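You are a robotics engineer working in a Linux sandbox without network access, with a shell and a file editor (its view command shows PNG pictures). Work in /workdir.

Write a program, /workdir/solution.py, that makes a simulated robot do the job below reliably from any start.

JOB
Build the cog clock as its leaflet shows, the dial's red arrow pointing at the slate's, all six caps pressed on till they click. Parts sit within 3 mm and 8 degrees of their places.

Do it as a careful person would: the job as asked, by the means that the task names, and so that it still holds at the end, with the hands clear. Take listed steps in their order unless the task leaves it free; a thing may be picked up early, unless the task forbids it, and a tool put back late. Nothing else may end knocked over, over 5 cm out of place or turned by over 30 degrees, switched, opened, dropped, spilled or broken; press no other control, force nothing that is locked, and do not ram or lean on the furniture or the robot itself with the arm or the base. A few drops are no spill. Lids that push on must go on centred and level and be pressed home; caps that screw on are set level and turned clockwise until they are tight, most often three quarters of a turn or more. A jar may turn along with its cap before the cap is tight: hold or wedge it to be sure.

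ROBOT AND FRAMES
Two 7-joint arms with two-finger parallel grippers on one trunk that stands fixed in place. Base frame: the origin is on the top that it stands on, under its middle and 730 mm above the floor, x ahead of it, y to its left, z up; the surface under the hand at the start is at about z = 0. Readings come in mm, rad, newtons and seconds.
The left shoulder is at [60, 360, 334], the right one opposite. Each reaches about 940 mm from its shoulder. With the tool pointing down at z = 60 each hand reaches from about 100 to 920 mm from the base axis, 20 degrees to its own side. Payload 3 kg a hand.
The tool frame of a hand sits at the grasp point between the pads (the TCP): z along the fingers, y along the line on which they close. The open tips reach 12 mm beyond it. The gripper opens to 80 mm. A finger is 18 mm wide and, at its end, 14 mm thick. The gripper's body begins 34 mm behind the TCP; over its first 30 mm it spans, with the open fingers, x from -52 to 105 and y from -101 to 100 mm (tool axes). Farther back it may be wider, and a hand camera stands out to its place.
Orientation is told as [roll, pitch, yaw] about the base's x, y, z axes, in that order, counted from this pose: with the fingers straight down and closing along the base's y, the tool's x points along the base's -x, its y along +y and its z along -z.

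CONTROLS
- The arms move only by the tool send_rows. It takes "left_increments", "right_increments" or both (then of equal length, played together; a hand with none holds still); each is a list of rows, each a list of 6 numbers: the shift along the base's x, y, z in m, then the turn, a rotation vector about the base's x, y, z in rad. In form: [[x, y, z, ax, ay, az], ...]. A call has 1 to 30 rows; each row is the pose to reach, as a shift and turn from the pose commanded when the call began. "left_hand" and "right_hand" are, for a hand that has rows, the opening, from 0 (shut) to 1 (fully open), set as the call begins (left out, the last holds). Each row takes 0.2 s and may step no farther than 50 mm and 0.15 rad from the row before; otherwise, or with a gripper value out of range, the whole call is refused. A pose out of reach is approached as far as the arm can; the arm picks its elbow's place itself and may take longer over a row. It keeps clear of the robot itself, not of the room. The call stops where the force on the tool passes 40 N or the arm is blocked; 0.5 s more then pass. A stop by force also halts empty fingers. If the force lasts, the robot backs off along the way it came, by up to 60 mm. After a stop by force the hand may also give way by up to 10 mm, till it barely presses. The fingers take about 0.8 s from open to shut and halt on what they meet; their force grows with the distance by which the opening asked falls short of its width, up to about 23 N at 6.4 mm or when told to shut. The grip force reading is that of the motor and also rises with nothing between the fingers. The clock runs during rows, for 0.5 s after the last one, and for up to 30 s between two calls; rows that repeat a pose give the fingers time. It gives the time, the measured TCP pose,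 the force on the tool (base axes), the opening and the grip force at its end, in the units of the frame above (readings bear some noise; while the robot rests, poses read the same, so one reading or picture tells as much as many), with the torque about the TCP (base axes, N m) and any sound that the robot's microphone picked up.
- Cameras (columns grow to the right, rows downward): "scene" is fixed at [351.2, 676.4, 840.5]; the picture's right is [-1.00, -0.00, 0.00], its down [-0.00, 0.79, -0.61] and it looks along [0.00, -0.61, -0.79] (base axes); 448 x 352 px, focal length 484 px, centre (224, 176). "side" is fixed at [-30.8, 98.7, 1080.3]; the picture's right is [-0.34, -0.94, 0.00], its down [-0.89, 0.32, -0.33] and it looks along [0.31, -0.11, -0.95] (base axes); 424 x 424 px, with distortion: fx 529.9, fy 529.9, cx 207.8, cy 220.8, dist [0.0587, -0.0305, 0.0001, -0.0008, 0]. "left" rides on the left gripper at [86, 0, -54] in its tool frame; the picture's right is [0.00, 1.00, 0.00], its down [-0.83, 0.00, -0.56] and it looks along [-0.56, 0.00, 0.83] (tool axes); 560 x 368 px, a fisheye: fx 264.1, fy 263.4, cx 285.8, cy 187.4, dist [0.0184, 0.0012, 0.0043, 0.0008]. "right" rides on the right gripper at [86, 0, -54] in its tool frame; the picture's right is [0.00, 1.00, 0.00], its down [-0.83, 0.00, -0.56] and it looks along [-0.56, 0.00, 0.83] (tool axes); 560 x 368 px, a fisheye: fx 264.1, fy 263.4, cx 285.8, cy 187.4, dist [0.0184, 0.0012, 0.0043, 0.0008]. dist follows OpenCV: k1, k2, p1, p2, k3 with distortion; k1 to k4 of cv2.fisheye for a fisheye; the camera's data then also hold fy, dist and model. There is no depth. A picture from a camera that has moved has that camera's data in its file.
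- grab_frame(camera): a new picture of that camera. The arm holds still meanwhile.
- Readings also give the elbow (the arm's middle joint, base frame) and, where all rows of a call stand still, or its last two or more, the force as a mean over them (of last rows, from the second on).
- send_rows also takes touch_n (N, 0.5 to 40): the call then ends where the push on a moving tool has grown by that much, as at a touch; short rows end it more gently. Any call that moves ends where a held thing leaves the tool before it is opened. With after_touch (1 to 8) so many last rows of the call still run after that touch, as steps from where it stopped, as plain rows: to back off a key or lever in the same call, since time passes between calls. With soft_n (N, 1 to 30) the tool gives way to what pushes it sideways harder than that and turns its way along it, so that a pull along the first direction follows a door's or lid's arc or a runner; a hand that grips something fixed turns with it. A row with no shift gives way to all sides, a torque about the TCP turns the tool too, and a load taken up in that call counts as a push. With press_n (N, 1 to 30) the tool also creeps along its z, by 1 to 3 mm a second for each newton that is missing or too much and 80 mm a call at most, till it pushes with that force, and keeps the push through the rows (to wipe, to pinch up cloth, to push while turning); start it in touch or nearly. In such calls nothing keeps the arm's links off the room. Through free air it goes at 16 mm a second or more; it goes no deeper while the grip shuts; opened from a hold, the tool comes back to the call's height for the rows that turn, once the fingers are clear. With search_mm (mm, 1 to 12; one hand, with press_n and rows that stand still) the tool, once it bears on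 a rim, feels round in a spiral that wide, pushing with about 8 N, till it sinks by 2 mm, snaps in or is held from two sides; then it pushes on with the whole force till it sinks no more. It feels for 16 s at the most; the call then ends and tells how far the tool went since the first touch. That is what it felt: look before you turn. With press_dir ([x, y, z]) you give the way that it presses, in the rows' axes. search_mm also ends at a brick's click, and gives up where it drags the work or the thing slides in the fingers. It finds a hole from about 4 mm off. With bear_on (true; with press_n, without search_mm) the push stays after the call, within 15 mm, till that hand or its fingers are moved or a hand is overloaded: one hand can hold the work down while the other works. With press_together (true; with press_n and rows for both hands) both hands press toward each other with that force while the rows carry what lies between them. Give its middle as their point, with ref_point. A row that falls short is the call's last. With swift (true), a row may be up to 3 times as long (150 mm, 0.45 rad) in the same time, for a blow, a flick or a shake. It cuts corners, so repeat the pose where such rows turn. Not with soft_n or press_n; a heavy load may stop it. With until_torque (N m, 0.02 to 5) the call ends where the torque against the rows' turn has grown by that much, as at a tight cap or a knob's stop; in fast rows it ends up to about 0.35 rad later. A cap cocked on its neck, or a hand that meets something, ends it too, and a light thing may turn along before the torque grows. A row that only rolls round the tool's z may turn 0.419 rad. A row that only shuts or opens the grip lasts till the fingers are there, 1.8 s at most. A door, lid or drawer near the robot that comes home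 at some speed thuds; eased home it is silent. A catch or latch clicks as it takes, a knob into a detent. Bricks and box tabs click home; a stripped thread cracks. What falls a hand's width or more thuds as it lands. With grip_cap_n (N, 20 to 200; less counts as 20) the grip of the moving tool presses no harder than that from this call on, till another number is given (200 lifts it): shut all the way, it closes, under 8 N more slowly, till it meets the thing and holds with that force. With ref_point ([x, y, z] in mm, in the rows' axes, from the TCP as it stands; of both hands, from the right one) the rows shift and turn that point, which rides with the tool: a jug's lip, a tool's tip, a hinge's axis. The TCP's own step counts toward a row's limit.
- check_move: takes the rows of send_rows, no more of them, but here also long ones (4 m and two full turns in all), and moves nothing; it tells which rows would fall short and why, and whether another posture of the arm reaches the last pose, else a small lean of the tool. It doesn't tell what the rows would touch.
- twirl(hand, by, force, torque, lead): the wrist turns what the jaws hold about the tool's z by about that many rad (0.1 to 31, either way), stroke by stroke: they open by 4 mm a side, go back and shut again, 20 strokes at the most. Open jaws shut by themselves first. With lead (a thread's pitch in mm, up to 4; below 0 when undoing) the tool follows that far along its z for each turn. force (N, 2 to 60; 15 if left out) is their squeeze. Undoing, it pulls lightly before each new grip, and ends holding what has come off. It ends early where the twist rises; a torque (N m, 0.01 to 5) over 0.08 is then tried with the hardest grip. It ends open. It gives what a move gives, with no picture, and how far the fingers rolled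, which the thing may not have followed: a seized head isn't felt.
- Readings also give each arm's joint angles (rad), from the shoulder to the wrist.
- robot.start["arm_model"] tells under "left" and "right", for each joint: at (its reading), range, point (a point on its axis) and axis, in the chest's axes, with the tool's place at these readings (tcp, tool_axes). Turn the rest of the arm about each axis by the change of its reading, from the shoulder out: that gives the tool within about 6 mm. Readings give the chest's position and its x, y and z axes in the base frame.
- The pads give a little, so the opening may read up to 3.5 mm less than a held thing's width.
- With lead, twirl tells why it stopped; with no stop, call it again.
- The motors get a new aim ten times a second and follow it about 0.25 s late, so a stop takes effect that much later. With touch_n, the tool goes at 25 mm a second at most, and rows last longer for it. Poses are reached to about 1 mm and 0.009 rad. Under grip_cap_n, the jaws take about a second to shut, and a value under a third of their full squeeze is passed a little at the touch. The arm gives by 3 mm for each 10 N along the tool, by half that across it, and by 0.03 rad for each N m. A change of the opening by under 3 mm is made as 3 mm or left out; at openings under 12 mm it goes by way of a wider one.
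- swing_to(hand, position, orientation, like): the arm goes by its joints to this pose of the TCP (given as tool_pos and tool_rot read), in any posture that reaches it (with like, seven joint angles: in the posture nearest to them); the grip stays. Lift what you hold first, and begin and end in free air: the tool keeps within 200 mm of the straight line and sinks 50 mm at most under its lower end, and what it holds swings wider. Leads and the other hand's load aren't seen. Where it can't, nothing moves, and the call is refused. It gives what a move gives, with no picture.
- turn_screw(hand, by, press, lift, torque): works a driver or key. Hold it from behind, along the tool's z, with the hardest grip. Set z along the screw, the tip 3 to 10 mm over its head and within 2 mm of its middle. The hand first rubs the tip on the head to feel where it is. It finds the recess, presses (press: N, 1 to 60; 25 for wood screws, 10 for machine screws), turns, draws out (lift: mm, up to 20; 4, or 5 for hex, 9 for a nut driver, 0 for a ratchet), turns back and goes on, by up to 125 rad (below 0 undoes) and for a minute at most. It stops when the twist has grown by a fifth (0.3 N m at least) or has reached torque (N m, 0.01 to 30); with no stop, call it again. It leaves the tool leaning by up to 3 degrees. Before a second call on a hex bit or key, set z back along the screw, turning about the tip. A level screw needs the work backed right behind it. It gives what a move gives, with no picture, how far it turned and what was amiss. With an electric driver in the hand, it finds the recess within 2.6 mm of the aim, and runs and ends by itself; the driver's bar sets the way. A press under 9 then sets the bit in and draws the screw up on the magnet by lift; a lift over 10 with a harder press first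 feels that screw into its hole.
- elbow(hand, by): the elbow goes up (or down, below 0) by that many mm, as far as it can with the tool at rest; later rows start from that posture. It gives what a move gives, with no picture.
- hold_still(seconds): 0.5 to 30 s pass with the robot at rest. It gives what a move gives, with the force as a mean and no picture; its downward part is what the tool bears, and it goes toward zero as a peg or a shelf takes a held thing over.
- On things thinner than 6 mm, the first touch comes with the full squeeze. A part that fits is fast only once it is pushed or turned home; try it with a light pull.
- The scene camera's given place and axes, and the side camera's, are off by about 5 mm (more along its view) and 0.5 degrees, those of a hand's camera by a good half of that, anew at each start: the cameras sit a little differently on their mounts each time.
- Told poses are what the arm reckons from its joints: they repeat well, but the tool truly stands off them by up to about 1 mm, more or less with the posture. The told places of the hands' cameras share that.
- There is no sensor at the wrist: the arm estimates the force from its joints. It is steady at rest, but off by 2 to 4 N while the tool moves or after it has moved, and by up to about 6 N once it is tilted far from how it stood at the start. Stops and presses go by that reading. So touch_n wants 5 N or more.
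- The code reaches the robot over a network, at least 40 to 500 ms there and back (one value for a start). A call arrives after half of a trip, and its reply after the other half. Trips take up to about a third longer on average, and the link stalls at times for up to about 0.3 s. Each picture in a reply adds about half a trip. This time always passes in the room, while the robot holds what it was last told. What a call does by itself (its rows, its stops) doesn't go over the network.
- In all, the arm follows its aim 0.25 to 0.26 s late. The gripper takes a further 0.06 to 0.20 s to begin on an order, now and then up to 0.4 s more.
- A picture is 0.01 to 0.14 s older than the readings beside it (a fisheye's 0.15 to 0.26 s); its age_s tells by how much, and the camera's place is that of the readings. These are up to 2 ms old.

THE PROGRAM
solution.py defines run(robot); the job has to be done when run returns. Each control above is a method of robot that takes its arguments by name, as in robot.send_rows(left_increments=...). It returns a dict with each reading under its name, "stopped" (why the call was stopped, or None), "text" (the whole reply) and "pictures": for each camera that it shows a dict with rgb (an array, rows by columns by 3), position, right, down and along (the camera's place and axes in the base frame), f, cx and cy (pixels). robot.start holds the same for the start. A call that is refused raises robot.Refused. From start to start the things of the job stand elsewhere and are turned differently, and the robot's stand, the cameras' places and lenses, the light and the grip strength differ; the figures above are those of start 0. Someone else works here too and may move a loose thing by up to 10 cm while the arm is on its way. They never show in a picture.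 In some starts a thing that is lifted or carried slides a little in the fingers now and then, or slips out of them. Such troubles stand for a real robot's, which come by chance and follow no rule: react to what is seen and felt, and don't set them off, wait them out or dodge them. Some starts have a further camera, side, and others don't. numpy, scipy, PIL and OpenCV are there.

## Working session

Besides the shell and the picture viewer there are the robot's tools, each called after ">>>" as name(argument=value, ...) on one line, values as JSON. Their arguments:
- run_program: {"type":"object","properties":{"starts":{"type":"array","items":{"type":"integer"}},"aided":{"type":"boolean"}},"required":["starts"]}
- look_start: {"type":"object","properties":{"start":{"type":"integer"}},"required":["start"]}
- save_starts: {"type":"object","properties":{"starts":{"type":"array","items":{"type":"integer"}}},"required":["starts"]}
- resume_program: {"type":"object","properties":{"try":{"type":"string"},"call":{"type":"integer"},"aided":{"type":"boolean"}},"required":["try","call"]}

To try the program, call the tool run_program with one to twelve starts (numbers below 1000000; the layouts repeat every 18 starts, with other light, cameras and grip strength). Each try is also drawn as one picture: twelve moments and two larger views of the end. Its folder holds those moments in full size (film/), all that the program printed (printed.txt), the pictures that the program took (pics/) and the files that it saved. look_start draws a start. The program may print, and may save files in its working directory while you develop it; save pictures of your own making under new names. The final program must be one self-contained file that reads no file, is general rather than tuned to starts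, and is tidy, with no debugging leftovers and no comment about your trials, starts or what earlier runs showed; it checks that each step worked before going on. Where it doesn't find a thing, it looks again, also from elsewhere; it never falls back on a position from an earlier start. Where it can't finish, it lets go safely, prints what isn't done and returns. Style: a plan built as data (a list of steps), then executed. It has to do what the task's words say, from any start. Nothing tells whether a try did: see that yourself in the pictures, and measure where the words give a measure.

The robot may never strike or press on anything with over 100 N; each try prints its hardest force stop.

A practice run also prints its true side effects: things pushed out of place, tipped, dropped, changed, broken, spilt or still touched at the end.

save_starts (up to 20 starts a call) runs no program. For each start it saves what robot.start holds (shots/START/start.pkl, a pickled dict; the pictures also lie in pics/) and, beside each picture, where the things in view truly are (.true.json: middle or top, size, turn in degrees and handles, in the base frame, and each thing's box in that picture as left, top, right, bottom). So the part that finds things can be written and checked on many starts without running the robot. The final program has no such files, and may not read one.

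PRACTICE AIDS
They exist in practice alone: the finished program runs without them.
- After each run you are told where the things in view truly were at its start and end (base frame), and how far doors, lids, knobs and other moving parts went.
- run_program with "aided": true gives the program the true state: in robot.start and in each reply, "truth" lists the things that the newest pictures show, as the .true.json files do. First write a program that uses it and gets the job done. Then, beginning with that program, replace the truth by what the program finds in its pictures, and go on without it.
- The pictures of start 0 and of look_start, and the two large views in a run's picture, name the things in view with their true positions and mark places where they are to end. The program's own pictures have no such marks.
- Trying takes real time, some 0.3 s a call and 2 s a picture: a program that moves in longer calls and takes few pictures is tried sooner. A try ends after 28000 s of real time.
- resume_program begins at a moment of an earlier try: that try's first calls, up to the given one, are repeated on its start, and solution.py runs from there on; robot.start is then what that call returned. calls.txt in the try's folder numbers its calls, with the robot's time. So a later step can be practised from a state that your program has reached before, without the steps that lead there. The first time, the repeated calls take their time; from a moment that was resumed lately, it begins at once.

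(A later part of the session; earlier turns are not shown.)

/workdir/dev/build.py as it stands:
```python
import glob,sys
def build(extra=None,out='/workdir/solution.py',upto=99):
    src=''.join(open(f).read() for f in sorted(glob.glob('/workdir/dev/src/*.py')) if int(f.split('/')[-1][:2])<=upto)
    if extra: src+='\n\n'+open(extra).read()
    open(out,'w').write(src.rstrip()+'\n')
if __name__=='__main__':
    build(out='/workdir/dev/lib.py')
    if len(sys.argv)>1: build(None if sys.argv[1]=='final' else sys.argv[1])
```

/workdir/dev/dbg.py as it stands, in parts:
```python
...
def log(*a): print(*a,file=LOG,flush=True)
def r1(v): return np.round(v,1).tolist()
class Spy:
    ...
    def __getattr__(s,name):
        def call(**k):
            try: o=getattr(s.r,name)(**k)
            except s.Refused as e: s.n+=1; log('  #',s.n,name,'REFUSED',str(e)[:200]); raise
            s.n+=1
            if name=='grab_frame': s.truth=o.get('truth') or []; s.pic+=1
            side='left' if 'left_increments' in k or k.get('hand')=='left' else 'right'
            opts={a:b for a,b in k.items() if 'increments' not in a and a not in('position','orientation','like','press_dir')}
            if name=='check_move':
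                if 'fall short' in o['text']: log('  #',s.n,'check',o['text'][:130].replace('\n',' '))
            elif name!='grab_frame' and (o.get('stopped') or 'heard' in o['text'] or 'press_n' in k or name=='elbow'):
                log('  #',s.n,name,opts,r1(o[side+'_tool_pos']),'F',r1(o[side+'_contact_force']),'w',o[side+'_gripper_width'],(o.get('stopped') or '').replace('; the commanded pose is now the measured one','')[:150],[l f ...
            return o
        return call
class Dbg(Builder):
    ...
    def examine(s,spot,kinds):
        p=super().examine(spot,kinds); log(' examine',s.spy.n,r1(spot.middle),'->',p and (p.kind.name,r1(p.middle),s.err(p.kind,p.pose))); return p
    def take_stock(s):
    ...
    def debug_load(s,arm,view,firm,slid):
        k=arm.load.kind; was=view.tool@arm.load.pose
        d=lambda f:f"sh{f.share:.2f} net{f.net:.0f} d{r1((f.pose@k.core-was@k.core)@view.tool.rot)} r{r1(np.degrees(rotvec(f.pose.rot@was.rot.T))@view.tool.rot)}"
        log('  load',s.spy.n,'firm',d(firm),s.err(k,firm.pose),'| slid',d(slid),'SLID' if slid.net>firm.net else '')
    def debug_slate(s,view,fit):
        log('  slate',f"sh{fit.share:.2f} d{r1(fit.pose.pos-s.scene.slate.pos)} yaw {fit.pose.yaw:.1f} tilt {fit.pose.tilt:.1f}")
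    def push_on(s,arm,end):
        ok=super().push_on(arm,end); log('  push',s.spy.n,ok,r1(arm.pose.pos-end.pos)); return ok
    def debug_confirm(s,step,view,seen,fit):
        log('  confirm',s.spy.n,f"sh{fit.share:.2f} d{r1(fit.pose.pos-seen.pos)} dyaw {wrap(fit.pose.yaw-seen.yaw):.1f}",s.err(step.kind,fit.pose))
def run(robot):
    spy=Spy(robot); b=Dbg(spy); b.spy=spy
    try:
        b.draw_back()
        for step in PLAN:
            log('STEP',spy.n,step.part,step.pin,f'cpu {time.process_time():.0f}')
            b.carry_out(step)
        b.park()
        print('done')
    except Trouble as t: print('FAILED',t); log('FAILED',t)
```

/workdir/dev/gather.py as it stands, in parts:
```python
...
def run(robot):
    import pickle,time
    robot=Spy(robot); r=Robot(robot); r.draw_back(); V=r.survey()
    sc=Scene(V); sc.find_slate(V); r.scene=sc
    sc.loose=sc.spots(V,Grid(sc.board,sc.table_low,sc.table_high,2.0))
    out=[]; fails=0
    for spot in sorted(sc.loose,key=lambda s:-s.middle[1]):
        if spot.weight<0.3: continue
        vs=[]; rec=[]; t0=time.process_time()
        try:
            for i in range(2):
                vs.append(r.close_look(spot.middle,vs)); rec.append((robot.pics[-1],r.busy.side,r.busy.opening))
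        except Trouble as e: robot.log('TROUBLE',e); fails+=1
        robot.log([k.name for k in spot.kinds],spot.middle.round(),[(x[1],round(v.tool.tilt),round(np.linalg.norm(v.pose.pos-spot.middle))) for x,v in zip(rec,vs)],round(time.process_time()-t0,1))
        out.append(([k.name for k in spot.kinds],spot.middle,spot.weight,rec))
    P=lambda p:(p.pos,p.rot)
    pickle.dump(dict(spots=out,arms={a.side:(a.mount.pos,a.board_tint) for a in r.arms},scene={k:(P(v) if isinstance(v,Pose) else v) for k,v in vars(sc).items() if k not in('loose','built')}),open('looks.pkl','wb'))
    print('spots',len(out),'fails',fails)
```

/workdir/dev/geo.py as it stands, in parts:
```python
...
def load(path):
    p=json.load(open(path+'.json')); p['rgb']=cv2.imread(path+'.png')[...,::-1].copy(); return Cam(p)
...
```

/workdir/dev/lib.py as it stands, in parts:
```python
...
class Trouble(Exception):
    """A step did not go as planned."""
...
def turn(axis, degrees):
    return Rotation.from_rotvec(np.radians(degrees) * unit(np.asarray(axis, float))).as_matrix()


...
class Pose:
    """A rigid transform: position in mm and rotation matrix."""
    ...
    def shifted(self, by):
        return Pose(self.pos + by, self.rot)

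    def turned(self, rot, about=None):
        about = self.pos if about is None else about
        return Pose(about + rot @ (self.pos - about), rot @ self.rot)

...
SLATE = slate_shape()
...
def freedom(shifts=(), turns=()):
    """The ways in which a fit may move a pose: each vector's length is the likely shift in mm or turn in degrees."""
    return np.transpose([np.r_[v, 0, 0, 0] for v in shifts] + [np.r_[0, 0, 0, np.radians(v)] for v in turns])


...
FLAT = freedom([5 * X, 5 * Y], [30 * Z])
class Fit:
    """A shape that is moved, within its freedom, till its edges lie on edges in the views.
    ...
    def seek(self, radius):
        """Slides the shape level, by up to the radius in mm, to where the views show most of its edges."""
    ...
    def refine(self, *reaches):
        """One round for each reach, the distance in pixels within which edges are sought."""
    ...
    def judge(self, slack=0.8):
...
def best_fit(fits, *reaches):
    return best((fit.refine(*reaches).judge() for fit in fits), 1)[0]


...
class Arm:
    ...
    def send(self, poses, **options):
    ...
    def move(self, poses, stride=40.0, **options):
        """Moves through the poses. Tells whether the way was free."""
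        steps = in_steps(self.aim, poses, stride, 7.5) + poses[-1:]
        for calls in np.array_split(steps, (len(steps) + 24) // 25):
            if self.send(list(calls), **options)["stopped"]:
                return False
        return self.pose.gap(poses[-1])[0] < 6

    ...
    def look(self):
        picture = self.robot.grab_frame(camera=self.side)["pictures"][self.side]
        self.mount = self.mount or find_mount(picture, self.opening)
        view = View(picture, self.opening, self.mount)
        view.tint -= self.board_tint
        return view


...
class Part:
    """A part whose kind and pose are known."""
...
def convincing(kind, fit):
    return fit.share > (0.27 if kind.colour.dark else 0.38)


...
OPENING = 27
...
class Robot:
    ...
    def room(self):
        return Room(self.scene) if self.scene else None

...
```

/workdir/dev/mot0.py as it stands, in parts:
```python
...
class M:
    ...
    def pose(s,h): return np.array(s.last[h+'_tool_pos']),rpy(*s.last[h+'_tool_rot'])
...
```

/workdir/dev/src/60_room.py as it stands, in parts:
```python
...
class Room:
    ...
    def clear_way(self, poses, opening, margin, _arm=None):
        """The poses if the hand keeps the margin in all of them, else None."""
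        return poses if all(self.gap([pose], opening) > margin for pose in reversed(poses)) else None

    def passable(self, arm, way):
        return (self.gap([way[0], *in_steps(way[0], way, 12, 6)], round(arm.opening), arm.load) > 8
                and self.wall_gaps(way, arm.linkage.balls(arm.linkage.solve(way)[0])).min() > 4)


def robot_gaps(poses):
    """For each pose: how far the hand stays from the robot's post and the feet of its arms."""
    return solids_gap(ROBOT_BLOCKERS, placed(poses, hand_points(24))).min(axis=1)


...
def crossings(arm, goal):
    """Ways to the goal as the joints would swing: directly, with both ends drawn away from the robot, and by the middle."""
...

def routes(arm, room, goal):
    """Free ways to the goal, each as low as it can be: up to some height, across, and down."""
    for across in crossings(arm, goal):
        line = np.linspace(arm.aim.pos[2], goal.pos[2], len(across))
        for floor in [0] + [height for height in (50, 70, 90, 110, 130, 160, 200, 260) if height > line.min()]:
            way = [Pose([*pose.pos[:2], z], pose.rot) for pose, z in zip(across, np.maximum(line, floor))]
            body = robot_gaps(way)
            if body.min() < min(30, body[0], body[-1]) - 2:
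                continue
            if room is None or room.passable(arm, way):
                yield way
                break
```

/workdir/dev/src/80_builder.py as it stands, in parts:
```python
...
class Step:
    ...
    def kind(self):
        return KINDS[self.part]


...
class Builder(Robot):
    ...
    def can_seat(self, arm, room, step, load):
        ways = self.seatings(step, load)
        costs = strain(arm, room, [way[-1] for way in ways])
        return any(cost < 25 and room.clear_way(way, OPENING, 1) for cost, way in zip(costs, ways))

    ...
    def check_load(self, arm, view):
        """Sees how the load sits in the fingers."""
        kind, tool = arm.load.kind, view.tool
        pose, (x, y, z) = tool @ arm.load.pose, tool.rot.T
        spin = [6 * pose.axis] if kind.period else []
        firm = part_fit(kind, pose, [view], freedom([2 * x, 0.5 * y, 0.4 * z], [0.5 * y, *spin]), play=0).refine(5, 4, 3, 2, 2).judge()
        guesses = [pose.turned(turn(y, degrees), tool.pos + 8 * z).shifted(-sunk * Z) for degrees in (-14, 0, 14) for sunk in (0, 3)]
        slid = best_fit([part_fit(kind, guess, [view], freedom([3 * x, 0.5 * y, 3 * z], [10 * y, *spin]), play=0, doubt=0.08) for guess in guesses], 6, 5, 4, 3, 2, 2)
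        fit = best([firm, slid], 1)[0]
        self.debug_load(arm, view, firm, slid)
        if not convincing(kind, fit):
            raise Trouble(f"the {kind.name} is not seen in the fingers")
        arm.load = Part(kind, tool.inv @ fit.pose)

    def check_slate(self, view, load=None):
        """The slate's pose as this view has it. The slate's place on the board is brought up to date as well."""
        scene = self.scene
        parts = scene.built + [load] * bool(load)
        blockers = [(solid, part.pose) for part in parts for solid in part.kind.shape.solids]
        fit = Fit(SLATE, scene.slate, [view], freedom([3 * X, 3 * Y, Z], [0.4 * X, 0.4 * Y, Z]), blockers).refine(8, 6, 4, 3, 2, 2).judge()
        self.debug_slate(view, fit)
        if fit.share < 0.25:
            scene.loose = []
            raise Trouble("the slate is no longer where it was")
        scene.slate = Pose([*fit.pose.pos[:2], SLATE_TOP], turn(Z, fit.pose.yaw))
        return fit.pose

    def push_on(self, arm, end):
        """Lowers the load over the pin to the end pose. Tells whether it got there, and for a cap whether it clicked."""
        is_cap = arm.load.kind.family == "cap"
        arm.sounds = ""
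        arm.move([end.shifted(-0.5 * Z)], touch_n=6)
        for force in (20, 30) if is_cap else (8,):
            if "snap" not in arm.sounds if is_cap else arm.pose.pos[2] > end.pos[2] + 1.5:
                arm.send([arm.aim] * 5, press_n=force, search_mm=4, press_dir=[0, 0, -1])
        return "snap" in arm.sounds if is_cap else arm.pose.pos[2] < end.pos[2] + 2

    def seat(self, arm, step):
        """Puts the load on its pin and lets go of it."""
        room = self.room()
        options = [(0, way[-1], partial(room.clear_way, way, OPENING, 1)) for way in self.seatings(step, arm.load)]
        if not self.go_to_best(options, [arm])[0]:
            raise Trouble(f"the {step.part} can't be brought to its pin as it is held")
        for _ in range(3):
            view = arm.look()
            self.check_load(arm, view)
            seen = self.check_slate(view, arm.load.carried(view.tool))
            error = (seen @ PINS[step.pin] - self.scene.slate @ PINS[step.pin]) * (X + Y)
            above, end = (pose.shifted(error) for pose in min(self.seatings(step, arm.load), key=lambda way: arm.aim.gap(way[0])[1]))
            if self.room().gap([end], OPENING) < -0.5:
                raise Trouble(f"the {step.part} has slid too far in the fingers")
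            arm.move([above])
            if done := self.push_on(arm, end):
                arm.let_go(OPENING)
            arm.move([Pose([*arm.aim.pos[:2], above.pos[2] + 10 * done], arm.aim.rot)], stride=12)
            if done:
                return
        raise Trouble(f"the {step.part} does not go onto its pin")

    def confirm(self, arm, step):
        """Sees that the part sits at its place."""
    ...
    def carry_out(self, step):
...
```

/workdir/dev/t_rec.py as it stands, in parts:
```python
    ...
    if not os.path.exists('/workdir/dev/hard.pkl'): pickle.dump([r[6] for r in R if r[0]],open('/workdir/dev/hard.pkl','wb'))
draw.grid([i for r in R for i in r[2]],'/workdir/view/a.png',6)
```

```bash
cd /workdir && cut -c1-260 runs/017_start1/log.txt | head -90
```

```text
STEP 4 big steel wheel lower right cpu 1
 stock 36 19 slate [364.3, -1.0, 24.0] -89.9
 examine 43 [488.0, -314.2, 17.0] -> ('big steel wheel', [488.4, -314.6, 18.0], 'e[-0.6, 0.4, 0.0] tilt 0/0 ey 0.0')
 take 51 big steel wheel 72 ('right', 15.1, 'hub at', [-0.4, -0.0, 10.8], 'tooltilt', 0, 'yaw', -173) 1s
  load 56 firm sh0.42 net31 d[2.0, -0.2, 0.2] r[0.0, -0.1, 1.7] e[0.3, 0.6, 2.6] tilt 0/0 ey 2.4 | slid sh0.46 net-2 d[0.0, 0.1, 1.6] r[-0.1, -4.1, 3.3] 
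  slate sh0.85 d[-0.5, 1.5, 1.3] yaw -89.8 tilt 0.2
  # 58 send_rows {'touch_n': 6} [327.9, -61.9, 61.5] F [1.1, -0.3, -1.4] w 14.8 stopped in row 1 (right hand): the force on the tool changed by as much as was asked; the commanded pose now lies on the row's line, as far along as t []
  # 59 send_rows {'press_n': 8, 'search_mm': 4} [323.6, -62.0, 41.8] F [0.1, -0.5, -0.4] w 14.8 stopped in row 5 (right hand): it sank and bears again, or is held from two sides ['the right tool went since the first touch: [-5.4, -0.1, -1.4]']
  push 59 True [-4.8, 0.1, 0.8]
  slate sh0.62 d[0.1, 1.0, 4.5] yaw -91.2 tilt 0.2
  confirm 62 sh0.33 d[0.2, -0.8, 2.1] dyaw -2.7 e[3.9, 1.4, 6.7] tilt 0/0 ey 0.0
STEP 62 big brass wheel upper left cpu 10
  # 63 elbow {'hand': 'right', 'by': 200} [323.8, -61.9, 78.4] F [1.9, -2.0, -3.1] w 26.6  []
 examine 74 [471.2, 303.7, 17.0] -> ('big brass wheel', [471.2, 305.1, 18.0], 'e[-0.8, -0.9, 0.0] tilt 0/0 ey 0.3')
 take 82 big brass wheel 72 ('left', 15.1, 'hub at', [0.3, -0.0, 10.0], 'tooltilt', 0, 'yaw', -105) 1s
  load 87 firm sh0.59 net172 d[0.2, -0.0, -0.2] r[-0.0, -0.1, -0.0] e[-0.8, -0.9, -0.0] tilt 0/0 ey 0.4 | slid sh0.59 net110 d[0.4, -0.0, -0.4] r[-0.0, -0.2, -0.0] 
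  slate sh0.80 d[-4.6, -3.0, 0.3] yaw -91.4 tilt 0.0
  # 89 send_rows {'touch_n': 6} [390.9, 61.2, 39.7] F [1.7, -0.8, -0.5] w 15.1 stopped in row 2 (left hand): the force on the tool changed by as much as was asked; the commanded pose now lies on the row's line, as far along as th []
  push 89 True [0.2, -0.1, -0.1]
  slate sh0.81 d[-0.0, -0.1, 0.4] yaw -91.4 tilt 0.1
  confirm 92 sh0.58 d[-0.5, -0.1, -0.6] dyaw -0.3 e[-1.6, -1.5, -0.1] tilt 0/0 ey 0.3
STEP 92 tall spacer centre cpu 13
 examine 106 [150.7, 117.3, 5.0] -> ('tall spacer', [153.9, 117.3, 15.0], 'e[-0.0, -0.7, 0.0] tilt 0/0 ey 0.0')
 take 114 tall spacer 96 ('right', 15.1, 'hub at', [0.2, 0.0, 15.2], 'tooltilt', 25, 'yaw', 15) 1s
  TROUBLE the tall spacer can't be brought to its pin as it is held
  # 116 elbow {'hand': 'right', 'by': 200} [160.0, 119.8, 83.8] F [-1.0, -1.3, 0.0] w 15.1  []
  # 119 send_rows {'touch_n': 6} [293.5, -187.4, 40.5] F [1.3, -0.4, 4.2] w 15.1 stopped in row 2 (right hand): the force on the tool changed by as much as was asked; the commanded pose now lies on the row's line, as far along as t []
 aside 121 [287.8, -190.6, 26.8] tilt 0
 examine 133 [287.8, -190.6, 26.8] -> ('tall spacer', [287.3, -190.8, 27.0], 'e[-0.6, 0.2, 0.0] tilt 0/0 ey 0.0')
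 take 141 tall spacer 96 ('left', 15.1, 'hub at', [-0.1, -0.0, 20.6], 'tooltilt', 0, 'yaw', -147) 2s
  load 146 firm sh0.74 net76 d[-0.7, -0.2, 0.1] r[0.0, 0.0, 0.0] e[-1.9, -1.3, -0.9] tilt 0/0 ey 0.0 | slid sh0.78 net71 d[-2.0, -0.1, 1.3] r[0.0, 1.6, 0.0] 
  slate sh0.92 d[0.0, -0.1, 0.5] yaw -91.4 tilt 0.2
  push 148 True [-0.5, -0.4, -0.2]
  slate sh0.93 d[-0.0, 0.1, 0.5] yaw -91.4 tilt 0.2
  confirm 151 sh0.70 d[-0.1, 0.2, -0.0] dyaw 0.0 e[-0.7, -0.5, 0.5] tilt 0/0 ey 0.0
STEP 151 middle spacer upper right cpu 21
 examine 159 [225.1, 326.5, 17.0] -> ('middle spacer', [226.7, 326.1, 22.0], 'e[-0.2, -0.9, 0.0] tilt 0/0 ey 0.0')
 take 172 middle spacer 96 ('right', 15.1, 'hub at', [-0.2, -0.0, 4.8], 'tooltilt', 0, 'yaw', 154) 1s
  load 177 firm sh0.64 net52 d[-0.1, -0.1, 0.0] r[0.0, 0.1, -0.0] e[-2.1, 0.9, 0.1] tilt 0/0 ey 0.0 | slid sh0.64 net40 d[-0.2, -0.1, 0.1] r[0.0, 0.4, 0.0] 
  slate sh0.81 d[0.7, 0.5, 0.8] yaw -91.1 tilt 0.4
  # 179 send_rows {'touch_n': 6} [411.1, -52.3, 75.9] F [1.4, -3.2, -0.1] w 15.1 stopped in row 1 (right hand): the force on the tool changed by as much as was asked; the commanded pose now lies on the row's line, as far along as t []
  # 180 send_rows {'press_n': 8, 'search_mm': 4} [411.0, -54.0, 38.5] F [-3.3, 0.5, 0.2] w 15.1 stopped in row 5 (right hand): it sank and bears again, or is held from two sides ['the right tool went since the first touch: [0.1, -2.1, -0.1]']
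  push 180 True [-0.1, -1.8, -0.3]
  slate sh0.82 d[1.9, -0.7, 0.7] yaw -92.8 tilt 0.4
  confirm 183 sh0.73 d[-0.0, -0.1, -0.7] dyaw 0.0 e[-0.6, 0.7, 0.4] tilt 0/0 ey 0.0
STEP 183 short spacer left cpu 23
  # 184 elbow {'hand': 'right', 'by': 200} [411.4, -53.9, 96.7] F [0.9, -1.1, -0.6] w 27.0  []
 examine 193 [216.7, 116.8, 17.0] -> ('short spacer', [216.7, 118.2, 17.0], 'e[-1.2, 0.2, 0.0] tilt 0/0 ey 0.0')
  # 194 elbow {'hand': 'right', 'by': 200} [214.4, 106.7, 79.2] F [0.4, -1.0, -1.4] w 79.9  []
 take 202 short spacer 96 ('right', 15.1, 'hub at', [0.3, -0.0, 9.8], 'tooltilt', 0, 'yaw', -99) 0s
  load 208 firm sh0.36 net-2 d[-0.5, -0.1, -0.0] r[0.0, 0.0, -0.0] e[0.0, -0.6, -0.1] tilt 0/0 ey 0.0 | slid sh0.36 net-5 d[-0.4, -0.0, 0.1] r[0.0, 3.4, 0.0] 
  slate sh0.76 d[-0.4, -0.3, 0.4] yaw -92.8 tilt 0.0
  # 210 send_rows {'touch_n': 6} [341.5, 75.0, 65.8] F [0.5, 0.0, -1.5] w 15.1 stopped in row 1 (right hand): the force on the tool changed by as much as was asked; the commanded pose now lies on the row's line, as far along as t []
  # 211 send_rows {'press_n': 8, 'search_mm': 4} [341.7, 73.8, 38.3] F [1.0, -2.3, 1.3] w 15.1 stopped in row 5 (right hand): it sank and bears again, or is held from two sides ['the right tool went since the first touch: [-0.1, -1.2, -0.7]']
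  push 211 True [0.5, -1.5, -0.5]
  slate sh0.79 d[0.1, -1.3, 0.5] yaw -91.9 tilt 0.0
  confirm 214 sh0.38 d[0.0, -0.0, 0.1] dyaw 0.0 e[-0.8, -0.6, 0.6] tilt 0/0 ey 0.0
STEP 214 short spacer right cpu 27
 examine 225 [133.8, 210.9, 5.0] -> ('short spacer', [134.7, 210.3, 5.0], 'e[-0.2, -0.7, 0.0] tilt 0/0 ey 0.0')
 take 237 short spacer 96 ('right', 15.1, 'hub at', [0.0, -0.0, 9.3], 'tooltilt', 0, 'yaw', 104) 0s
  # 238 check right hand would fall short: row 1 (row 1: the arm would meet the other arm; short by 79.0 mm and 0.0 rad; another posture of the 
  # 239 check right hand would fall short: row 1 (row 1: the arm would meet the other arm; short by 79.0 mm and 0.0 rad; another posture of the 
  # 240 check right hand would fall short: row 1 (row 1: the arm would meet the other arm; short by 39.0 mm and 0.0 rad; another posture of the 
  # 241 check right hand would fall short: row 1 (row 1: the arm would meet the other arm; short by 79.0 mm and 0.0 rad; another posture of the 
  # 242 check right hand would fall short: row 1 (row 1: the arm would meet the other arm; short by 79.0 mm and 0.0 rad; another posture of the 
  # 243 check right hand would fall short: row 1 (row 1: the arm would meet the other arm; short by 39.0 mm and 0.0 rad; another posture of the 
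  # 244 check right hand would fall short: row 1, 2 (row 1: the arm would meet the other arm; short by 79.0 mm and 0.0 rad; another posture of t
  # 245 check right hand would fall short: row 1 (row 1: the arm would meet the other arm; short by 59.0 mm and 0.0 rad; another posture of the 
  # 246 check right hand would fall short: row 1 (row 1: the arm would meet the other arm; short by 39.0 mm and 0.0 rad; another posture of the 
  # 247 check right hand would fall short: row 1 (row 1: the arm would meet the other arm; short by 79.0 mm and 0.0 rad; another posture of the 
  # 248 check right hand would fall short: row 1 (row 1: the arm would meet the other arm; short by 79.0 mm and 0.0 rad; another posture of the 
  # 249 check right hand would fall short: row 1 (row 1: the arm would meet the other arm; short by 39.0 mm and 0.0 rad; another posture of the 
  TROUBLE the short spacer can't be brought to its pin as it is held
 aside 255 [387.1, 269.7, 16.9] tilt 0
 examine 265 [387.1, 269.7, 16.9] -> ('short spacer', [386.9, 268.3, 17.0], 'e[-0.0, -1.7, 0.0] tilt 0/0 ey 0.0')
 take 273 short spacer 96 ('left', 15.1, 'hub at', [-0.1, -0.0, 9.7], 'tooltilt', 0, 'yaw', -138) 0s
  load 278 firm sh0.57 net37 d[-0.1, -0.0, 0.0] r[-0.0, 0.1, 0.0] e[-1.7, -0.4, -0.4] tilt 0/0 ey 0.0 | slid sh0.62 net35 d[-0.1, -0.1, 0.2] r[-0.0, 2.5, -0.0] 
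  slate sh0.72 d[-0.0, -0.9, 0.4] yaw -92.1 tilt 0.2
  # 280 send_rows {'touch_n': 6} [376.5, -83.0, 66.8] F [-1.9, -1.0, 1.4] w 14.8 stopped in row 1 (left hand): the force on the tool changed by as much as was asked; the commanded pose now lies on the row's line, as far along as th []
  # 281 send_rows {'press_n': 8, 'search_mm': 4} [375.5, -82.3, 38.1] F [-1.6, -1.6, 1.2] w 15.1 stopped in row 5 (left hand): it sank and bears again, or is held from two sides ['the left tool went since the first touch: [-0.5, 0.0, -20.2]']
  push 281 True [-0.3, 0.6, -0.6]
  slate sh0.75 d[0.2, -0.2, 0.3] yaw -92.1 tilt 0.2
  confirm 284 sh0.47 d[-0.0, -0.0, 0.3] dyaw 0.0 e[-0.2, -1.1, 0.6] tilt 0/0 ey 0.0
STEP 284 teal wheel right cpu 39
 examine 297 [475.8, -168.3, 17.0] -> ('teal wheel', [475.5, -167.8, 18.0], 'e[-0.5, 0.2, 0.0] tilt 0/0 ey 0.0')
 take 305 teal wheel 72 ('right', 15.1, 'hub at', [0.4, -0.0, 10.6], 'tooltilt', 0, 'yaw', 8) 1s
  load 310 firm sh0.62 net76 d[-1.1, -0.1, -0.1] r[-0.0, 0.0, 0.4] e[-0.6, -0.8, 0.2] tilt 0/0 ey -0.7 | slid sh0.63 net52 d[0.1, -0.0, -0.9] r[-0.1, 2.0, 0.9] 
  slate sh0.84 d[-0.4, 0.8, 1.2] yaw -92.0 tilt 0.2
  # 312 send_rows {'touch_n': 6} [376.3, -81.4, 64.9] F [1.3, -1.2, -1.5] w 15.1 stopped in row 1 (right hand): the force on the tool changed by as much as was asked; the commanded pose now lies on the row's line, as far along as t []
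  # 313 send_rows {'press_n': 8, 'search_mm': 4} [372.9, -90.5, 50.1] F [12.4, 0.9, 8.8] w 15.1  ['the right tool went since the first touch: [-3.2, -8.8, -0.3]']
```

```bash
cd /workdir && cut -c1-200 runs/017_start1/log.txt | sed -n 91,106p; ls runs/017_start1/pics | grep png | tr '\n' ' '; cat > dev/pics.py <<'E'
import sys,cv2,numpy as np,glob
# pics.py dir n n n ... : contact sheet of the program's pictures (rotated so that the fingers are at the top)
d=sys.argv[1]; ims=[]
for n in sys.argv[2:]:
    f=glob.glob(f'{d}/pics/{int(n):03d}_*.png')[0]; im=cv2.imread(f); im=(255*(im/255.)**0.75).astype(np.uint8)
    cv2.putText(im,f.split('/')[-1],(4,16),0,0.5,(0,255,255),1,cv2.LINE_AA); ims.append(im)
c=min(3,len(ims))
while len(ims)%c: ims.append(ims[0]*0)
cv2.imwrite('/workdir/view/a.png',np.vstack([np.hstack(ims[i:i+c]) for i in range(0,len(ims),c)]))
E
```

```text
  push 313 True [-2.3, -8.9, -0.4]
  slate sh0.48 d[-2.0, -2.6, 0.5] yaw -93.1 tilt 0.1
  confirm 316 sh0.19 d[-0.1, -0.2, -0.3] dyaw 2.1 e[-1.0, 4.8, 0.3] tilt 0/0 ey 1.0
STEP 316 copper wheel left cpu 41
 examine 327 [457.3, 197.7, 17.0] -> ('copper wheel', [459.2, 199.0, 18.0], 'e[-0.8, -1.0, 0.0] tilt 0/0 ey -0.1')
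 take 335 copper wheel 72 ('left', 15.1, 'hub at', [0.7, -0.0, 10.8], 'tooltilt', 0, 'yaw', -141) 1s
  load 340 firm sh0.37 net-5 d[0.1, 0.0, -0.1] r[0.0, -0.1, -0.6] e[-1.8, -2.2, -0.4] tilt 0/0 ey 0.4 | slid sh0.41 net-21 d[0.5, 0.0, -0.5] r[-0.0, -1.9, -0.4] 
  TROUBLE the copper wheel is not seen in the fingers
  # 342 elbow {'hand': 'left', 'by': 200} [339.0, 70.5, 108.3] F [-1.6, -1.5, 1.0] w 15.1  []
 aside 347 [427.2, 249.9, 17.9] tilt 0
 examine 354 [427.2, 249.9, 17.9] -> ('copper wheel', [427.5, 249.6, 18.0], 'e[-0.5, -1.4, 0.0] tilt 0/0 ey 0.2')
 take 362 copper wheel 72 ('left', 15.1, 'hub at', [-0.6, -0.0, 10.3], 'tooltilt', 0, 'yaw', 45) 1s
  load 367 firm sh0.38 net-0 d[-1.4, 0.0, -0.1] r[-0.0, 0.0, -1.7] e[-0.5, -0.6, 0.0] tilt 0/0 ey 1.4 | slid sh0.38 net-21 d[-0.2, 0.0, -1.1] r[-0.0, 1.1, -2.1] 
  TROUBLE the copper wheel is not seen in the fingers
  # 371 send_rows {'touch_n': 6} [427.0, 248.7, 28.3] F [-0.4, -2.0, 0.8] w 15.1 stopped in row 2 (left hand): the force on the tool changed by as much as was asked; the commanded pose now lies on the
 aside 373 [427.3, 249.2, 18.0] tilt 0
000_left.png 000_right.png 000_scene.png 000_side.png 010_left.png 013_left.png 017_left.png 020_left.png 029_right.png 032_right.png 036_right.png 039_right.png 043_right.png 049_right.png 053_right.png 058_right.png 069_right.png 076_right.png 088_left.png 091_left.png 096_left.png 107_left.png 113_left.png 120_left.png 130_right.png 134_right.png 151_right.png 161_left.png 165_left.png 176_left.png 181_left.png 186_left.png 190_left.png 201_right.png 210_right.png 218_right.png 225_right.png 229_right.png 234_right.png 245_right.png 252_right.png 256_right.png 264_left.png 272_right.png 303_left.png 306_left.png 310_left.png 320_left.png 326_left.png 336_right.png 340_right.png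 344_right.png 354_right.png 361_right.png 369_left.png 372_left.png 376_left.png 386_left.png 397_left.png 401_left.png 405_left.png 414_left.png 424_left.png 428_left.png 432_left.png 441_left.png 451_left.png 455_left.png 459_left.png 468_left.png 478_left.png 482_left.png 486_left.png 495_left.png 506_left.png 510_left.png 514_left.png 523_left.png 533_left.png 536_left.png 541_left.png 550_left.png 561_left.png 564_left.png 568_left.png 578_left.png 
```

```bash
cd /workdir && python dev/pics.py runs/017_start1 53 58 218 344 376 405
```

```text
(no output)
```

View /workdir/view/a.png

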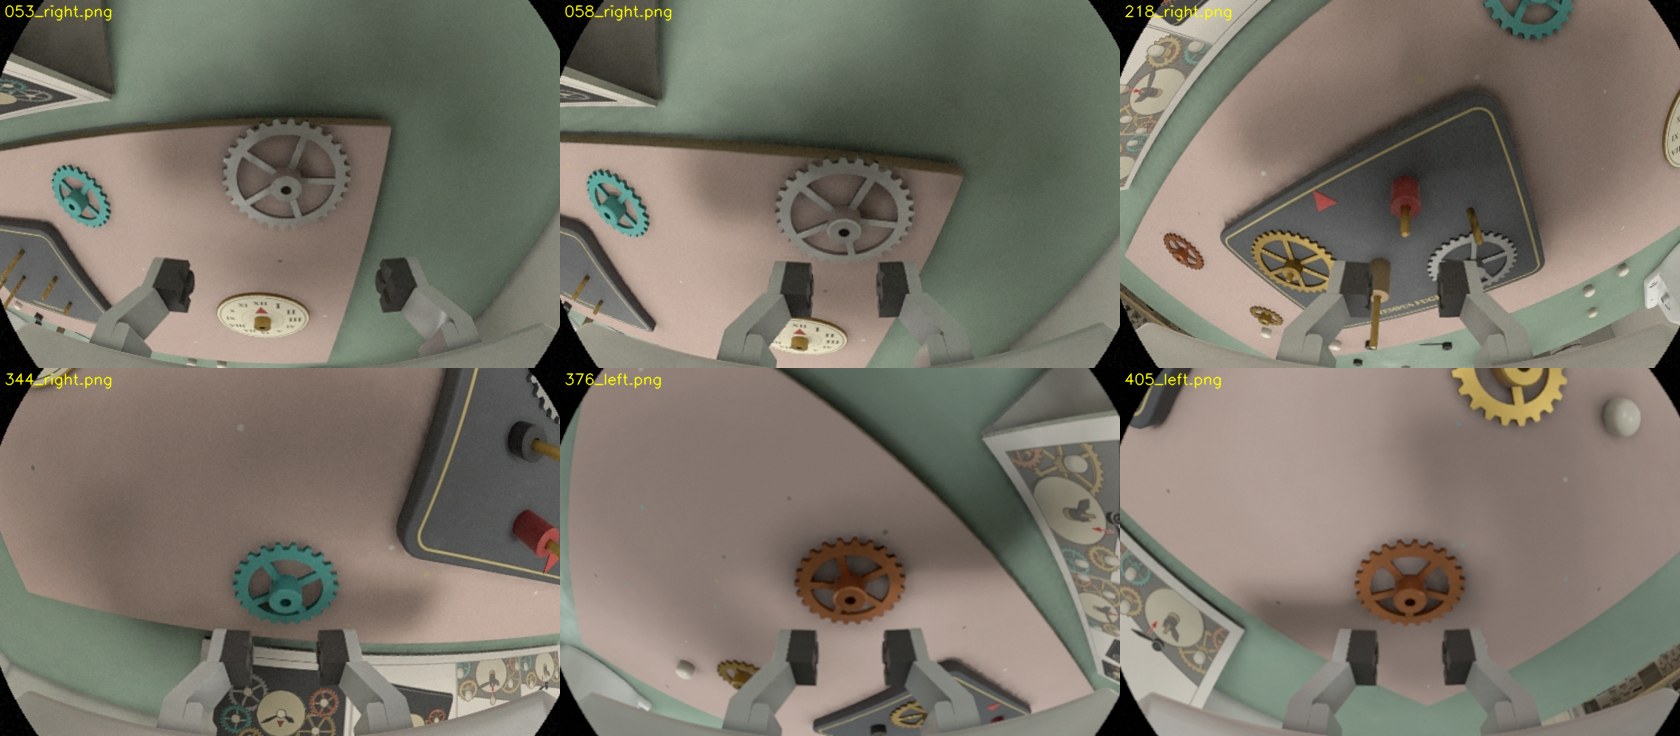

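```bash
cd /workdir && python - <<'E'
p='dev/src/60_room.py'; s=open(p).read()
a=s.index('def routes(')
s=s[:a]+'''def routes(arm, room, goal):
    """Free ways to the goal, each as low as it can be: up to some height, by a ramp or straight, across, and down."""
    for across, slope in product(crossings(arm, goal), (0.5, 100)):
        run = np.cumsum([0] + [np.linalg.norm((b.pos - a.pos)[:2]) for a, b in zip(across, across[1:])])
        line = np.linspace(arm.aim.pos[2], goal.pos[2], len(across))
        ceiling = 15 + np.minimum(line[0] + slope * (run + 3), line[-1] + slope * (run[-1] - run + 3))
        for floor in [0] + [height for height in (50, 70, 90, 110, 130, 160, 200, 260) if height > line.min()]:
            way = [Pose([*pose.pos[:2], z], pose.rot) for pose, z in zip(across, np.minimum(np.maximum(line, floor), ceiling))]
            body = robot_gaps(way)
            if body.min() > min(30, body[0], body[-1]) - 2 and (room is None or room.passable(arm, way)):
                yield way
                break
'''
open(p,'w').write(s)

p='dev/src/80_builder.py'; s=open(p).read()
s=s.replace("return any(cost < 25 and room.clear_way(way, OPENING, 1) for","return any(cost < 25 and room.clear_way(way, OPENING, 1.5) for")
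s=s.replace("partial(room.clear_way, way, OPENING, 1)) for way in self.seatings","partial(room.clear_way, way, OPENING, margin)) for margin, cost in ((1.5, 0), (0, 30)) for way in self.seatings")
s=s.replace("options = [(0, way[-1], partial(room.clear_way, way, OPENING, margin))","options = [(cost, way[-1], partial(room.clear_way, way, OPENING, margin))")
s=s.replace('''        if not convincing(kind, fit):
            raise Trouble(f"the {kind.name} is not seen in the fingers")
        arm.load = Part(kind, tool.inv @ fit.pose)
''','''        if fit.share > 0.2:
            arm.load = Part(kind, tool.inv @ fit.pose)
''')
s=s.replace('''        fit = Fit(SLATE, scene.slate, [view], freedom([3 * X, 3 * Y, Z], [0.4 * X, 0.4 * Y, Z]), blockers).refine(8, 6, 4, 3, 2, 2).judge()
''','''        guesses = [Fit(SLATE, scene.slate.turned(turn(Z, yaw)), [view], FLAT, blockers).seek(8) for yaw in (-2, 0, 2)]
        rough = best_fit(guesses, 6, 4, 3)
        fit = Fit(SLATE, rough.pose, [view], freedom([3 * X, 3 * Y, Z], [0.4 * X, 0.4 * Y, Z]), blockers).refine(4, 3, 2, 2).judge()
''')
a=s.index('    def push_on('); b=s.index('    def seat(')
s=s[:a]+'''    def push_on(self, arm, end, search):
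        """Lowers the load over the pin to the end pose. Tells whether it got there, and for a cap whether it clicked."""
        is_cap = arm.load.kind.family == "cap"
        arm.sounds = ""
        arm.move([end.shifted(-0.5 * Z)], touch_n=12)
        if search and arm.pose.pos[2] > end.pos[2] + 4:
            arm.send([arm.aim] * 5, press_n=8, search_mm=4, press_dir=[0, 0, -1])
        if arm.pose.pos[2] > end.pos[2] + (5 if is_cap else 2):
            return False
        for force in (20, 30):
            if is_cap and "snap" not in arm.sounds:
                arm.send([arm.aim] * 6, press_n=force, press_dir=[0, 0, -1])
        return not is_cap or "snap" in arm.sounds

'''+s[b:]
s=s.replace('''        for _ in range(3):
            view = arm.look()''','''        for search in (False, False, True):
            view = arm.look()''').replace("self.push_on(arm, end):","self.push_on(arm, end, search):")
open(p,'w').write(s)

p='dev/dbg.py'; s=open(p).read()
s=s.replace("def push_on(s,arm,end):\n        ok=super().push_on(arm,end); log('  push',s.spy.n,ok,r1(arm.pose.pos-end.pos)); return ok",
"def push_on(s,arm,end,search):\n        ok=super().push_on(arm,end,search); log('  push',s.spy.n,ok,r1(arm.pose.pos-end.pos)); s.rec('push',arm,ok=ok,end=P(end),at=P(arm.pose)); return ok\n"
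"    def rec(s,what,arm,**k):\n        REC.append(dict(what=what,pic=s.spy.pic,side=arm.side,opening=arm.opening,mount=arm.mount.pos,tint=arm.board_tint,slate=P(s.scene.slate),seated=[(p.kind.name,P(p.pose)) for p in s.scene.seated],load=arm.load and (arm.load.kind.name,P(arm.load.pose)),step=(s.step.part,s.step.pin,s.step.yaw),truth=s.spy.truth,**k)); pickle.dump(REC,open('rec.pkl','wb'))\n"
"    def confirm(s,arm,step):\n        s.spy.pic+=1; s.rec('confirm',arm); s.spy.pic-=1; return super().confirm(arm,step)")
s=s.replace("        k=arm.load.kind; was=","        s.rec('load',arm); k=arm.load.kind; was=")
s=s.replace("log('  load',s.spy.n,","log('  load',s.spy.n,f'p{s.spy.pic}',").replace("log('  confirm',s.spy.n,","log('  confirm',s.spy.n,f'p{s.spy.pic}',").replace("log(' examine',s.spy.n,","log(' examine',s.spy.n,f'p{s.spy.pic}',")
s=s.replace("def r1(","REC=[]\nP=lambda p:(p.pos,p.rot)\ndef r1(")
s=s.replace("            b.carry_out(step)","            b.step=step; b.carry_out(step)")
s=s.replace(" or name=='elbow'):","):").replace("            return o\n        return call","            if name=='elbow': log('  #',s.n,'elbow',r1(o[side+'_joint angles']))\n            return o\n        return call")
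s=s.replace("replace('; the commanded pose is now the measured one','')[:150]","split('; the commanded')[0].replace('the force on the tool changed by as much as was asked','touch').split(': ',1)[-1][:150]")
open(p,'w').write(s)
p='dev/pics.py'; s=open(p).read()
s=s.replace("f=glob.glob(f'{d}/pics/{int(n):03d}_*.png')[0]","f=sorted((f for f in glob.glob(f'{d}/pics/*.png') if '/000_' not in f),key=lambda f:int(f.split('/')[-1].split('_')[0]))[int(n)-1]")
open(p,'w').write(s)
E
python dev/build.py dev/dbg.py; sed -n 50,75p runs/017_start1/calls.txt
```

```text
50 80.2 s send_rows
51 81.8 s send_rows
52 82.2 s check_move
53 83.4 s send_rows
54 86.8 s send_rows
55 88.0 s send_rows
56 88.4 s grab_frame
57 89.9 s send_rows
58 91.4 s send_rows
59 102.5 s send_rows
60 104.3 s send_rows
61 106.2 s send_rows
62 106.5 s grab_frame
63 108.1 s elbow
64 108.4 s check_move
65 112.0 s send_rows
66 115.6 s send_rows
67 117.6 s swing_to
68 119.5 s swing_to
69 119.9 s check_move
70 122.1 s send_rows
71 122.4 s grab_frame
72 123.1 s check_move
73 127.5 s send_rows
74 127.9 s grab_frame
75 129.9 s check_move
```

>>> run_program(starts=[1,3,8,11], aided=true)

```text
start 1: the program ran to its end; ended at 792 s after 501 calls; force stops 1, the hardest at 40 N; side effects: none; picture: runs/018_start1/film.png
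truly, at the start (base frame, mm): slate plaque middle [365.0, 0.0, 52.0], turned -90.0 degrees; big brass wheel middle [472.0, 306.0, 18.0], turned 164.0 degrees; copper wheel middle [460.0, 200.0, 18.0], turned -90.0 degrees; short spacer middle [135.0, 211.0, 5.0], turned -165.0 degrees; big steel wheel middle [489.0, -315.0, 18.0], turned -92.0 degrees; teal wheel middle [476.0, -168.0, 18.0], turned 128.0 degrees; short spacer middle [218.0, 118.0, 17.0], turned 50.0 degrees; small brass wheel middle [330.0, 203.0, 18.0], turned -180.0 degrees; middle spacer middle [227.0, 327.0, 22.0], turned -142.0 degrees; tall spacer middle [154.0, 118.0, 15.0], turned 146.0 degrees; clock dial middle [335.0, -292.0, 18.0], turned -90.0 degrees; hour hand middle [147.0, -41.0, 5.0], turned -101.0 degrees; minute hand middle [140.0, 61.0, 5.0], turned -33.0 degrees; pearl cap middle [237.0, 165.0, 18.0], turned -90.0 degrees; pearl cap middle [143.0, -162.0, 6.0], turned 113.0 degrees; pearl cap middle [65.0, 158.0, 6.0], turned 98.0 degrees
truly, at the end (base frame, mm): slate plaque middle [365.0, -2.0, 52.0], turned -91.0 degrees; big brass wheel middle [396.0, 62.0, 30.0], turned 149.0 degrees; copper wheel middle [403.0, 170.0, 18.0], turned -92.0 degrees; short spacer middle [356.0, 75.0, 32.0], turned 74.0 degrees; big steel wheel middle [331.0, -64.0, 30.0], turned -91.0 degrees; teal wheel middle [382.0, -80.0, 40.0], turned 90.0 degrees; short spacer middle [382.0, -80.0, 29.0], turned 37.0 degrees; small brass wheel middle [330.0, 203.0, 18.0], turned -180.0 degrees; middle spacer middle [417.0, -52.0, 34.0], turned -141.0 degrees; tall spacer middle [365.0, -2.0, 39.0], turned 138.0 degrees; clock dial middle [335.0, -292.0, 18.0], turned -90.0 degrees; hour hand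 middle [147.0, -41.0, 5.0], turned -101.0 degrees; minute hand middle [140.0, 61.0, 5.0], turned -33.0 degrees; pearl cap middle [237.0, 165.0, 18.0], turned -90.0 degrees; pearl cap middle [143.0, -162.0, 6.0], turned 113.0 degrees; pearl cap middle [65.0, 158.0, 6.0], turned 98.0 degrees
short spacer: the short spacer slipped out of the fingers
short spacer: the short spacer can't be brought to its pin as it is held
copper wheel: the copper wheel does not go onto its pin
copper wheel: the copper wheel has slid too far in the fingers
FAILED the copper wheel slipped out of the fingers

start 3: the program ran to its end; ended at 1846 s after 1473 calls; force stops 1, the hardest at 40 N; side effects: none; picture: runs/018_start3/film.png
truly, at the start (base frame, mm): slate plaque middle [365.0, 0.0, 52.0], turned -90.0 degrees; big brass wheel middle [515.0, 280.0, 18.0], turned 162.0 degrees; copper wheel middle [362.0, 295.0, 18.0], turned -66.0 degrees; short spacer middle [218.0, 334.0, 17.0], turned 16.0 degrees; big steel wheel middle [511.0, -363.0, 18.0], turned -135.0 degrees; teal wheel middle [385.0, -180.0, 18.0], turned 108.0 degrees; short spacer middle [131.0, 146.0, 5.0], turned 149.0 degrees; small brass wheel middle [389.0, 175.0, 18.0], turned 67.0 degrees; middle spacer middle [305.0, 397.0, 10.0], turned 113.0 degrees; tall spacer middle [177.0, 349.0, 15.0], turned -161.0 degrees; clock dial middle [327.0, -335.0, 18.0], turned -95.0 degrees; hour hand middle [230.0, -52.0, 17.0], turned 40.0 degrees; minute hand middle [110.0, -151.0, 5.0], turned -53.0 degrees; pearl cap middle [237.0, 165.0, 18.0], turned -90.0 degrees; pearl cap middle [209.0, -200.0, 18.0], turned 5.0 degrees; pearl cap middle [253.0, 202.0, 18.0], turned 15.0 degrees
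truly, at the end (base frame, mm): slate plaque middle [363.0, -4.0, 52.0], turned -90.0 degrees; big brass wheel middle [394.0, 60.0, 30.0], turned 150.0 degrees; copper wheel middle [340.0, 73.0, 40.0], turned -18.0 degrees; short spacer middle [379.0, -82.0, 29.0], turned 38.0 degrees; big steel wheel middle [328.0, -66.0, 30.0], turned -91.0 degrees; teal wheel middle [380.0, -82.0, 40.0], turned 89.0 degrees; short spacer middle [339.0, 73.0, 29.0], turned -152.0 degrees; small brass wheel middle [414.0, -54.0, 50.0], turned 29.0 degrees; middle spacer middle [414.0, -54.0, 34.0], turned 141.0 degrees; tall spacer middle [363.0, -4.0, 39.0], turned -147.0 degrees; clock dial middle [363.0, -4.0, 60.0], turned -91.0 degrees; hour hand middle [368.0, 5.0, 71.0], turned -33.0 degrees; minute hand middle [371.0, -19.0, 80.0], turned -151.0 degrees; pearl cap middle [393.0, 60.0, 42.0], turned -106.0 degrees; pearl cap middle [328.0, -66.0, 42.0], turned 0.0 degrees; pearl cap middle [340.0, 72.0, 52.0], turned 13.0 degrees
short spacer: the short spacer does not go onto its pin
short spacer: the short spacer has slid too far in the fingers
cap: the cap can't be brought to its pin as it is held
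cap: the right arm was stopped on its way
cap: the right arm finds no way back
cap: the right arm finds no way back
cap: the right arm finds no way back
cap: the cap can't be brought to its pin as it is held
FAILED the right arm was stopped on its way

start 8: the program crashed; ended at 683 s after 478 calls; force stops 0; side effects: clock spacer1 is still touched; picture: runs/018_start8/film.png
truly, at the start (base frame, mm): slate plaque middle [371.0, 19.0, 52.0], turned -88.0 degrees; big brass wheel middle [423.0, 360.0, 18.0], turned 165.0 degrees; copper wheel middle [380.0, 231.0, 18.0], turned -61.0 degrees; short spacer middle [166.0, 447.0, 5.0], turned 161.0 degrees; big steel wheel middle [385.0, -294.0, 18.0], turned 96.0 degrees; teal wheel middle [499.0, -206.0, 6.0], turned 81.0 degrees; short spacer middle [159.0, 272.0, 17.0], turned -40.0 degrees; small brass wheel middle [302.0, 254.0, 18.0], turned -106.0 degrees; middle spacer middle [161.0, 173.0, 22.0], turned -88.0 degrees; tall spacer middle [91.0, 203.0, 15.0], turned -8.0 degrees; clock dial middle [285.0, -242.0, 18.0], turned -90.0 degrees; hour hand middle [33.0, -218.0, 5.0], turned 47.0 degrees; minute hand middle [181.0, 72.0, 17.0], turned 127.0 degrees; pearl cap middle [37.0, 198.0, 6.0], turned 49.0 degrees; pearl cap middle [173.0, -56.0, 18.0], turned 117.0 degrees; pearl cap middle [5.0, 236.0, 6.0], turned 105.0 degrees
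truly, at the end (base frame, mm): slate plaque middle [370.0, 22.0, 52.0], turned -88.0 degrees; big brass wheel middle [398.0, 87.0, 30.0], turned 152.0 degrees; copper wheel middle [380.0, 231.0, 18.0], turned -61.0 degrees; short spacer middle [475.0, 420.0, 158.0], turned 174.0 degrees; big steel wheel middle [338.0, -42.0, 30.0], turned -160.0 degrees; teal wheel middle [499.0, -206.0, 6.0], turned 81.0 degrees; short spacer middle [343.0, 97.0, 29.0], turned -1.0 degrees; small brass wheel middle [302.0, 254.0, 18.0], turned -106.0 degrees; middle spacer middle [424.0, -26.0, 34.0], turned -96.0 degrees; tall spacer middle [370.0, 22.0, 39.0], turned -9.0 degrees; clock dial middle [285.0, -242.0, 18.0], turned -90.0 degrees; hour hand middle [33.0, -218.0, 5.0], turned 47.0 degrees; minute hand middle [181.0, 72.0, 17.0], turned 126.0 degrees; pearl cap middle [37.0, 198.0, 6.0], turned 49.0 degrees; pearl cap middle [173.0, -56.0, 18.0], turned 117.0 degrees; pearl cap middle [5.0, 236.0, 6.0], turned 105.0 degrees
big steel wheel: the big steel wheel slipped out of the fingers
short spacer: the short spacer does not go onto its pin
short spacer: the short spacer does not go onto its pin
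Traceback (most recent call last):
  File "solution.py", line 1681, in run
    b.step=step; b.carry_out(step)
                 ~~~~~~~~~~~^^^^^^
  File "solution.py", line 1588, in carry_out
    self.seat(arm, step)
    ~~~~~~~~~^^^^^^^^^^^
  File "solution.py", line 1546, in seat
    if not self.go_to_best(options, [arm])[0]:
           ~~~~~~~~~~~~~~~^^^^^^^^^^^^^^^^
  File "solution.py", line 1312, in go_to_best
    if self.travel(arm, poses[0], poses[1:]):
       ~~~~~~~~~~~^^^^^^^^^^^^^^^^^^^^^^^^^^
  File "solution.py", line 1279, in travel
    if not all(arm.move(leg) for leg in (way[:1], way, [goal]) if len(leg) > 1 or arm.aim.gap(leg[0])[0] > 2):
           ~~~^^^^^^^^^^^^^^^^^^^^^^^^^^^^^^^^^^^^^^^^^^^^^^^^^^^^^^^^^^^^^^^^^^^^^^^^^^^^^^^^^^^^^^^^^^^^^^^
  File "solution.py", line 1279, in <genexpr>
    if not all(arm.move(leg) for leg in (way[:1], way, [goal]) if len(leg) > 1 or arm.aim.gap(leg[0])[0] > 2):
               ~~~~~~~~^^^^^
  File "solution.py", line 732, in move
    if self.send(list(calls), **options)["stopped"]:
       ~~~~~~~~~^^^^^^^^^^^^^^^^^^^^^^^^
  File "solution.py", line 719, in send
    reply = self.robot.send_rows(**self.rows(poses), **options)
  File "solution.py", line 1631, in call
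    try: o=getattr(s.r,name)(**k)
           ~~~~~~~~~~~~~~~~~^^^^^
Refused: row 1 steps farther than a row can; nothing moved

start 11: the program ran to its end; ended at 2120 s after 1071 calls; force stops 0; side effects: none; picture: runs/018_start11/film.png
truly, at the start (base frame, mm): slate plaque middle [365.0, 0.0, 52.0], turned -90.0 degrees; big brass wheel middle [445.0, 283.0, 18.0], turned 20.0 degrees; copper wheel middle [411.0, 187.0, 18.0], turned 106.0 degrees; short spacer middle [193.0, 174.0, 17.0], turned 23.0 degrees; big steel wheel middle [463.0, -350.0, 18.0], turned 78.0 degrees; teal wheel middle [462.0, -227.0, 18.0], turned -34.0 degrees; short spacer middle [228.0, 403.0, 5.0], turned 171.0 degrees; small brass wheel middle [492.0, 64.0, 18.0], turned -74.0 degrees; middle spacer middle [204.0, 283.0, 22.0], turned 118.0 degrees; tall spacer middle [215.0, 219.0, 27.0], turned 173.0 degrees; clock dial middle [335.0, -292.0, 18.0], turned -90.0 degrees; hour hand middle [203.0, -316.0, 17.0], turned -130.0 degrees; minute hand middle [205.0, -53.0, 17.0], turned -67.0 degrees; pearl cap middle [220.0, 125.0, 18.0], turned 61.0 degrees; pearl cap middle [181.0, -173.0, 6.0], turned 175.0 degrees; pearl cap middle [263.0, 193.0, 18.0], turned 103.0 degrees
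truly, at the end (base frame, mm): slate plaque middle [365.0, -1.0, 52.0], turned -89.0 degrees; big brass wheel middle [393.0, 64.0, 30.0], turned 31.0 degrees; copper wheel middle [339.0, 74.0, 40.0], turned 125.0 degrees; short spacer middle [384.0, -78.0, 29.0], turned 59.0 degrees; big steel wheel middle [332.0, -64.0, 30.0], turned -17.0 degrees; teal wheel middle [384.0, -78.0, 40.0], turned 5.0 degrees; short spacer middle [339.0, 74.0, 29.0], turned 130.0 degrees; small brass wheel middle [418.0, -50.0, 50.0], turned -82.0 degrees; middle spacer middle [418.0, -50.0, 34.0], turned 111.0 degrees; tall spacer middle [365.0, -1.0, 39.0], turned 167.0 degrees; clock dial middle [365.0, -1.0, 60.0], turned -90.0 degrees; hour hand middle [370.0, 8.0, 71.0], turned -31.0 degrees; minute hand middle [373.0, -15.0, 80.0], turned -149.0 degrees; pearl cap middle [332.0, -64.0, 42.0], turned 62.0 degrees; pearl cap middle [365.0, -1.0, 91.0], turned 179.0 degrees; pearl cap middle [339.0, 74.0, 52.0], turned 103.0 degrees
short spacer: the short spacer does not go onto its pin
teal wheel: the teal wheel slipped out of the fingers
done
```

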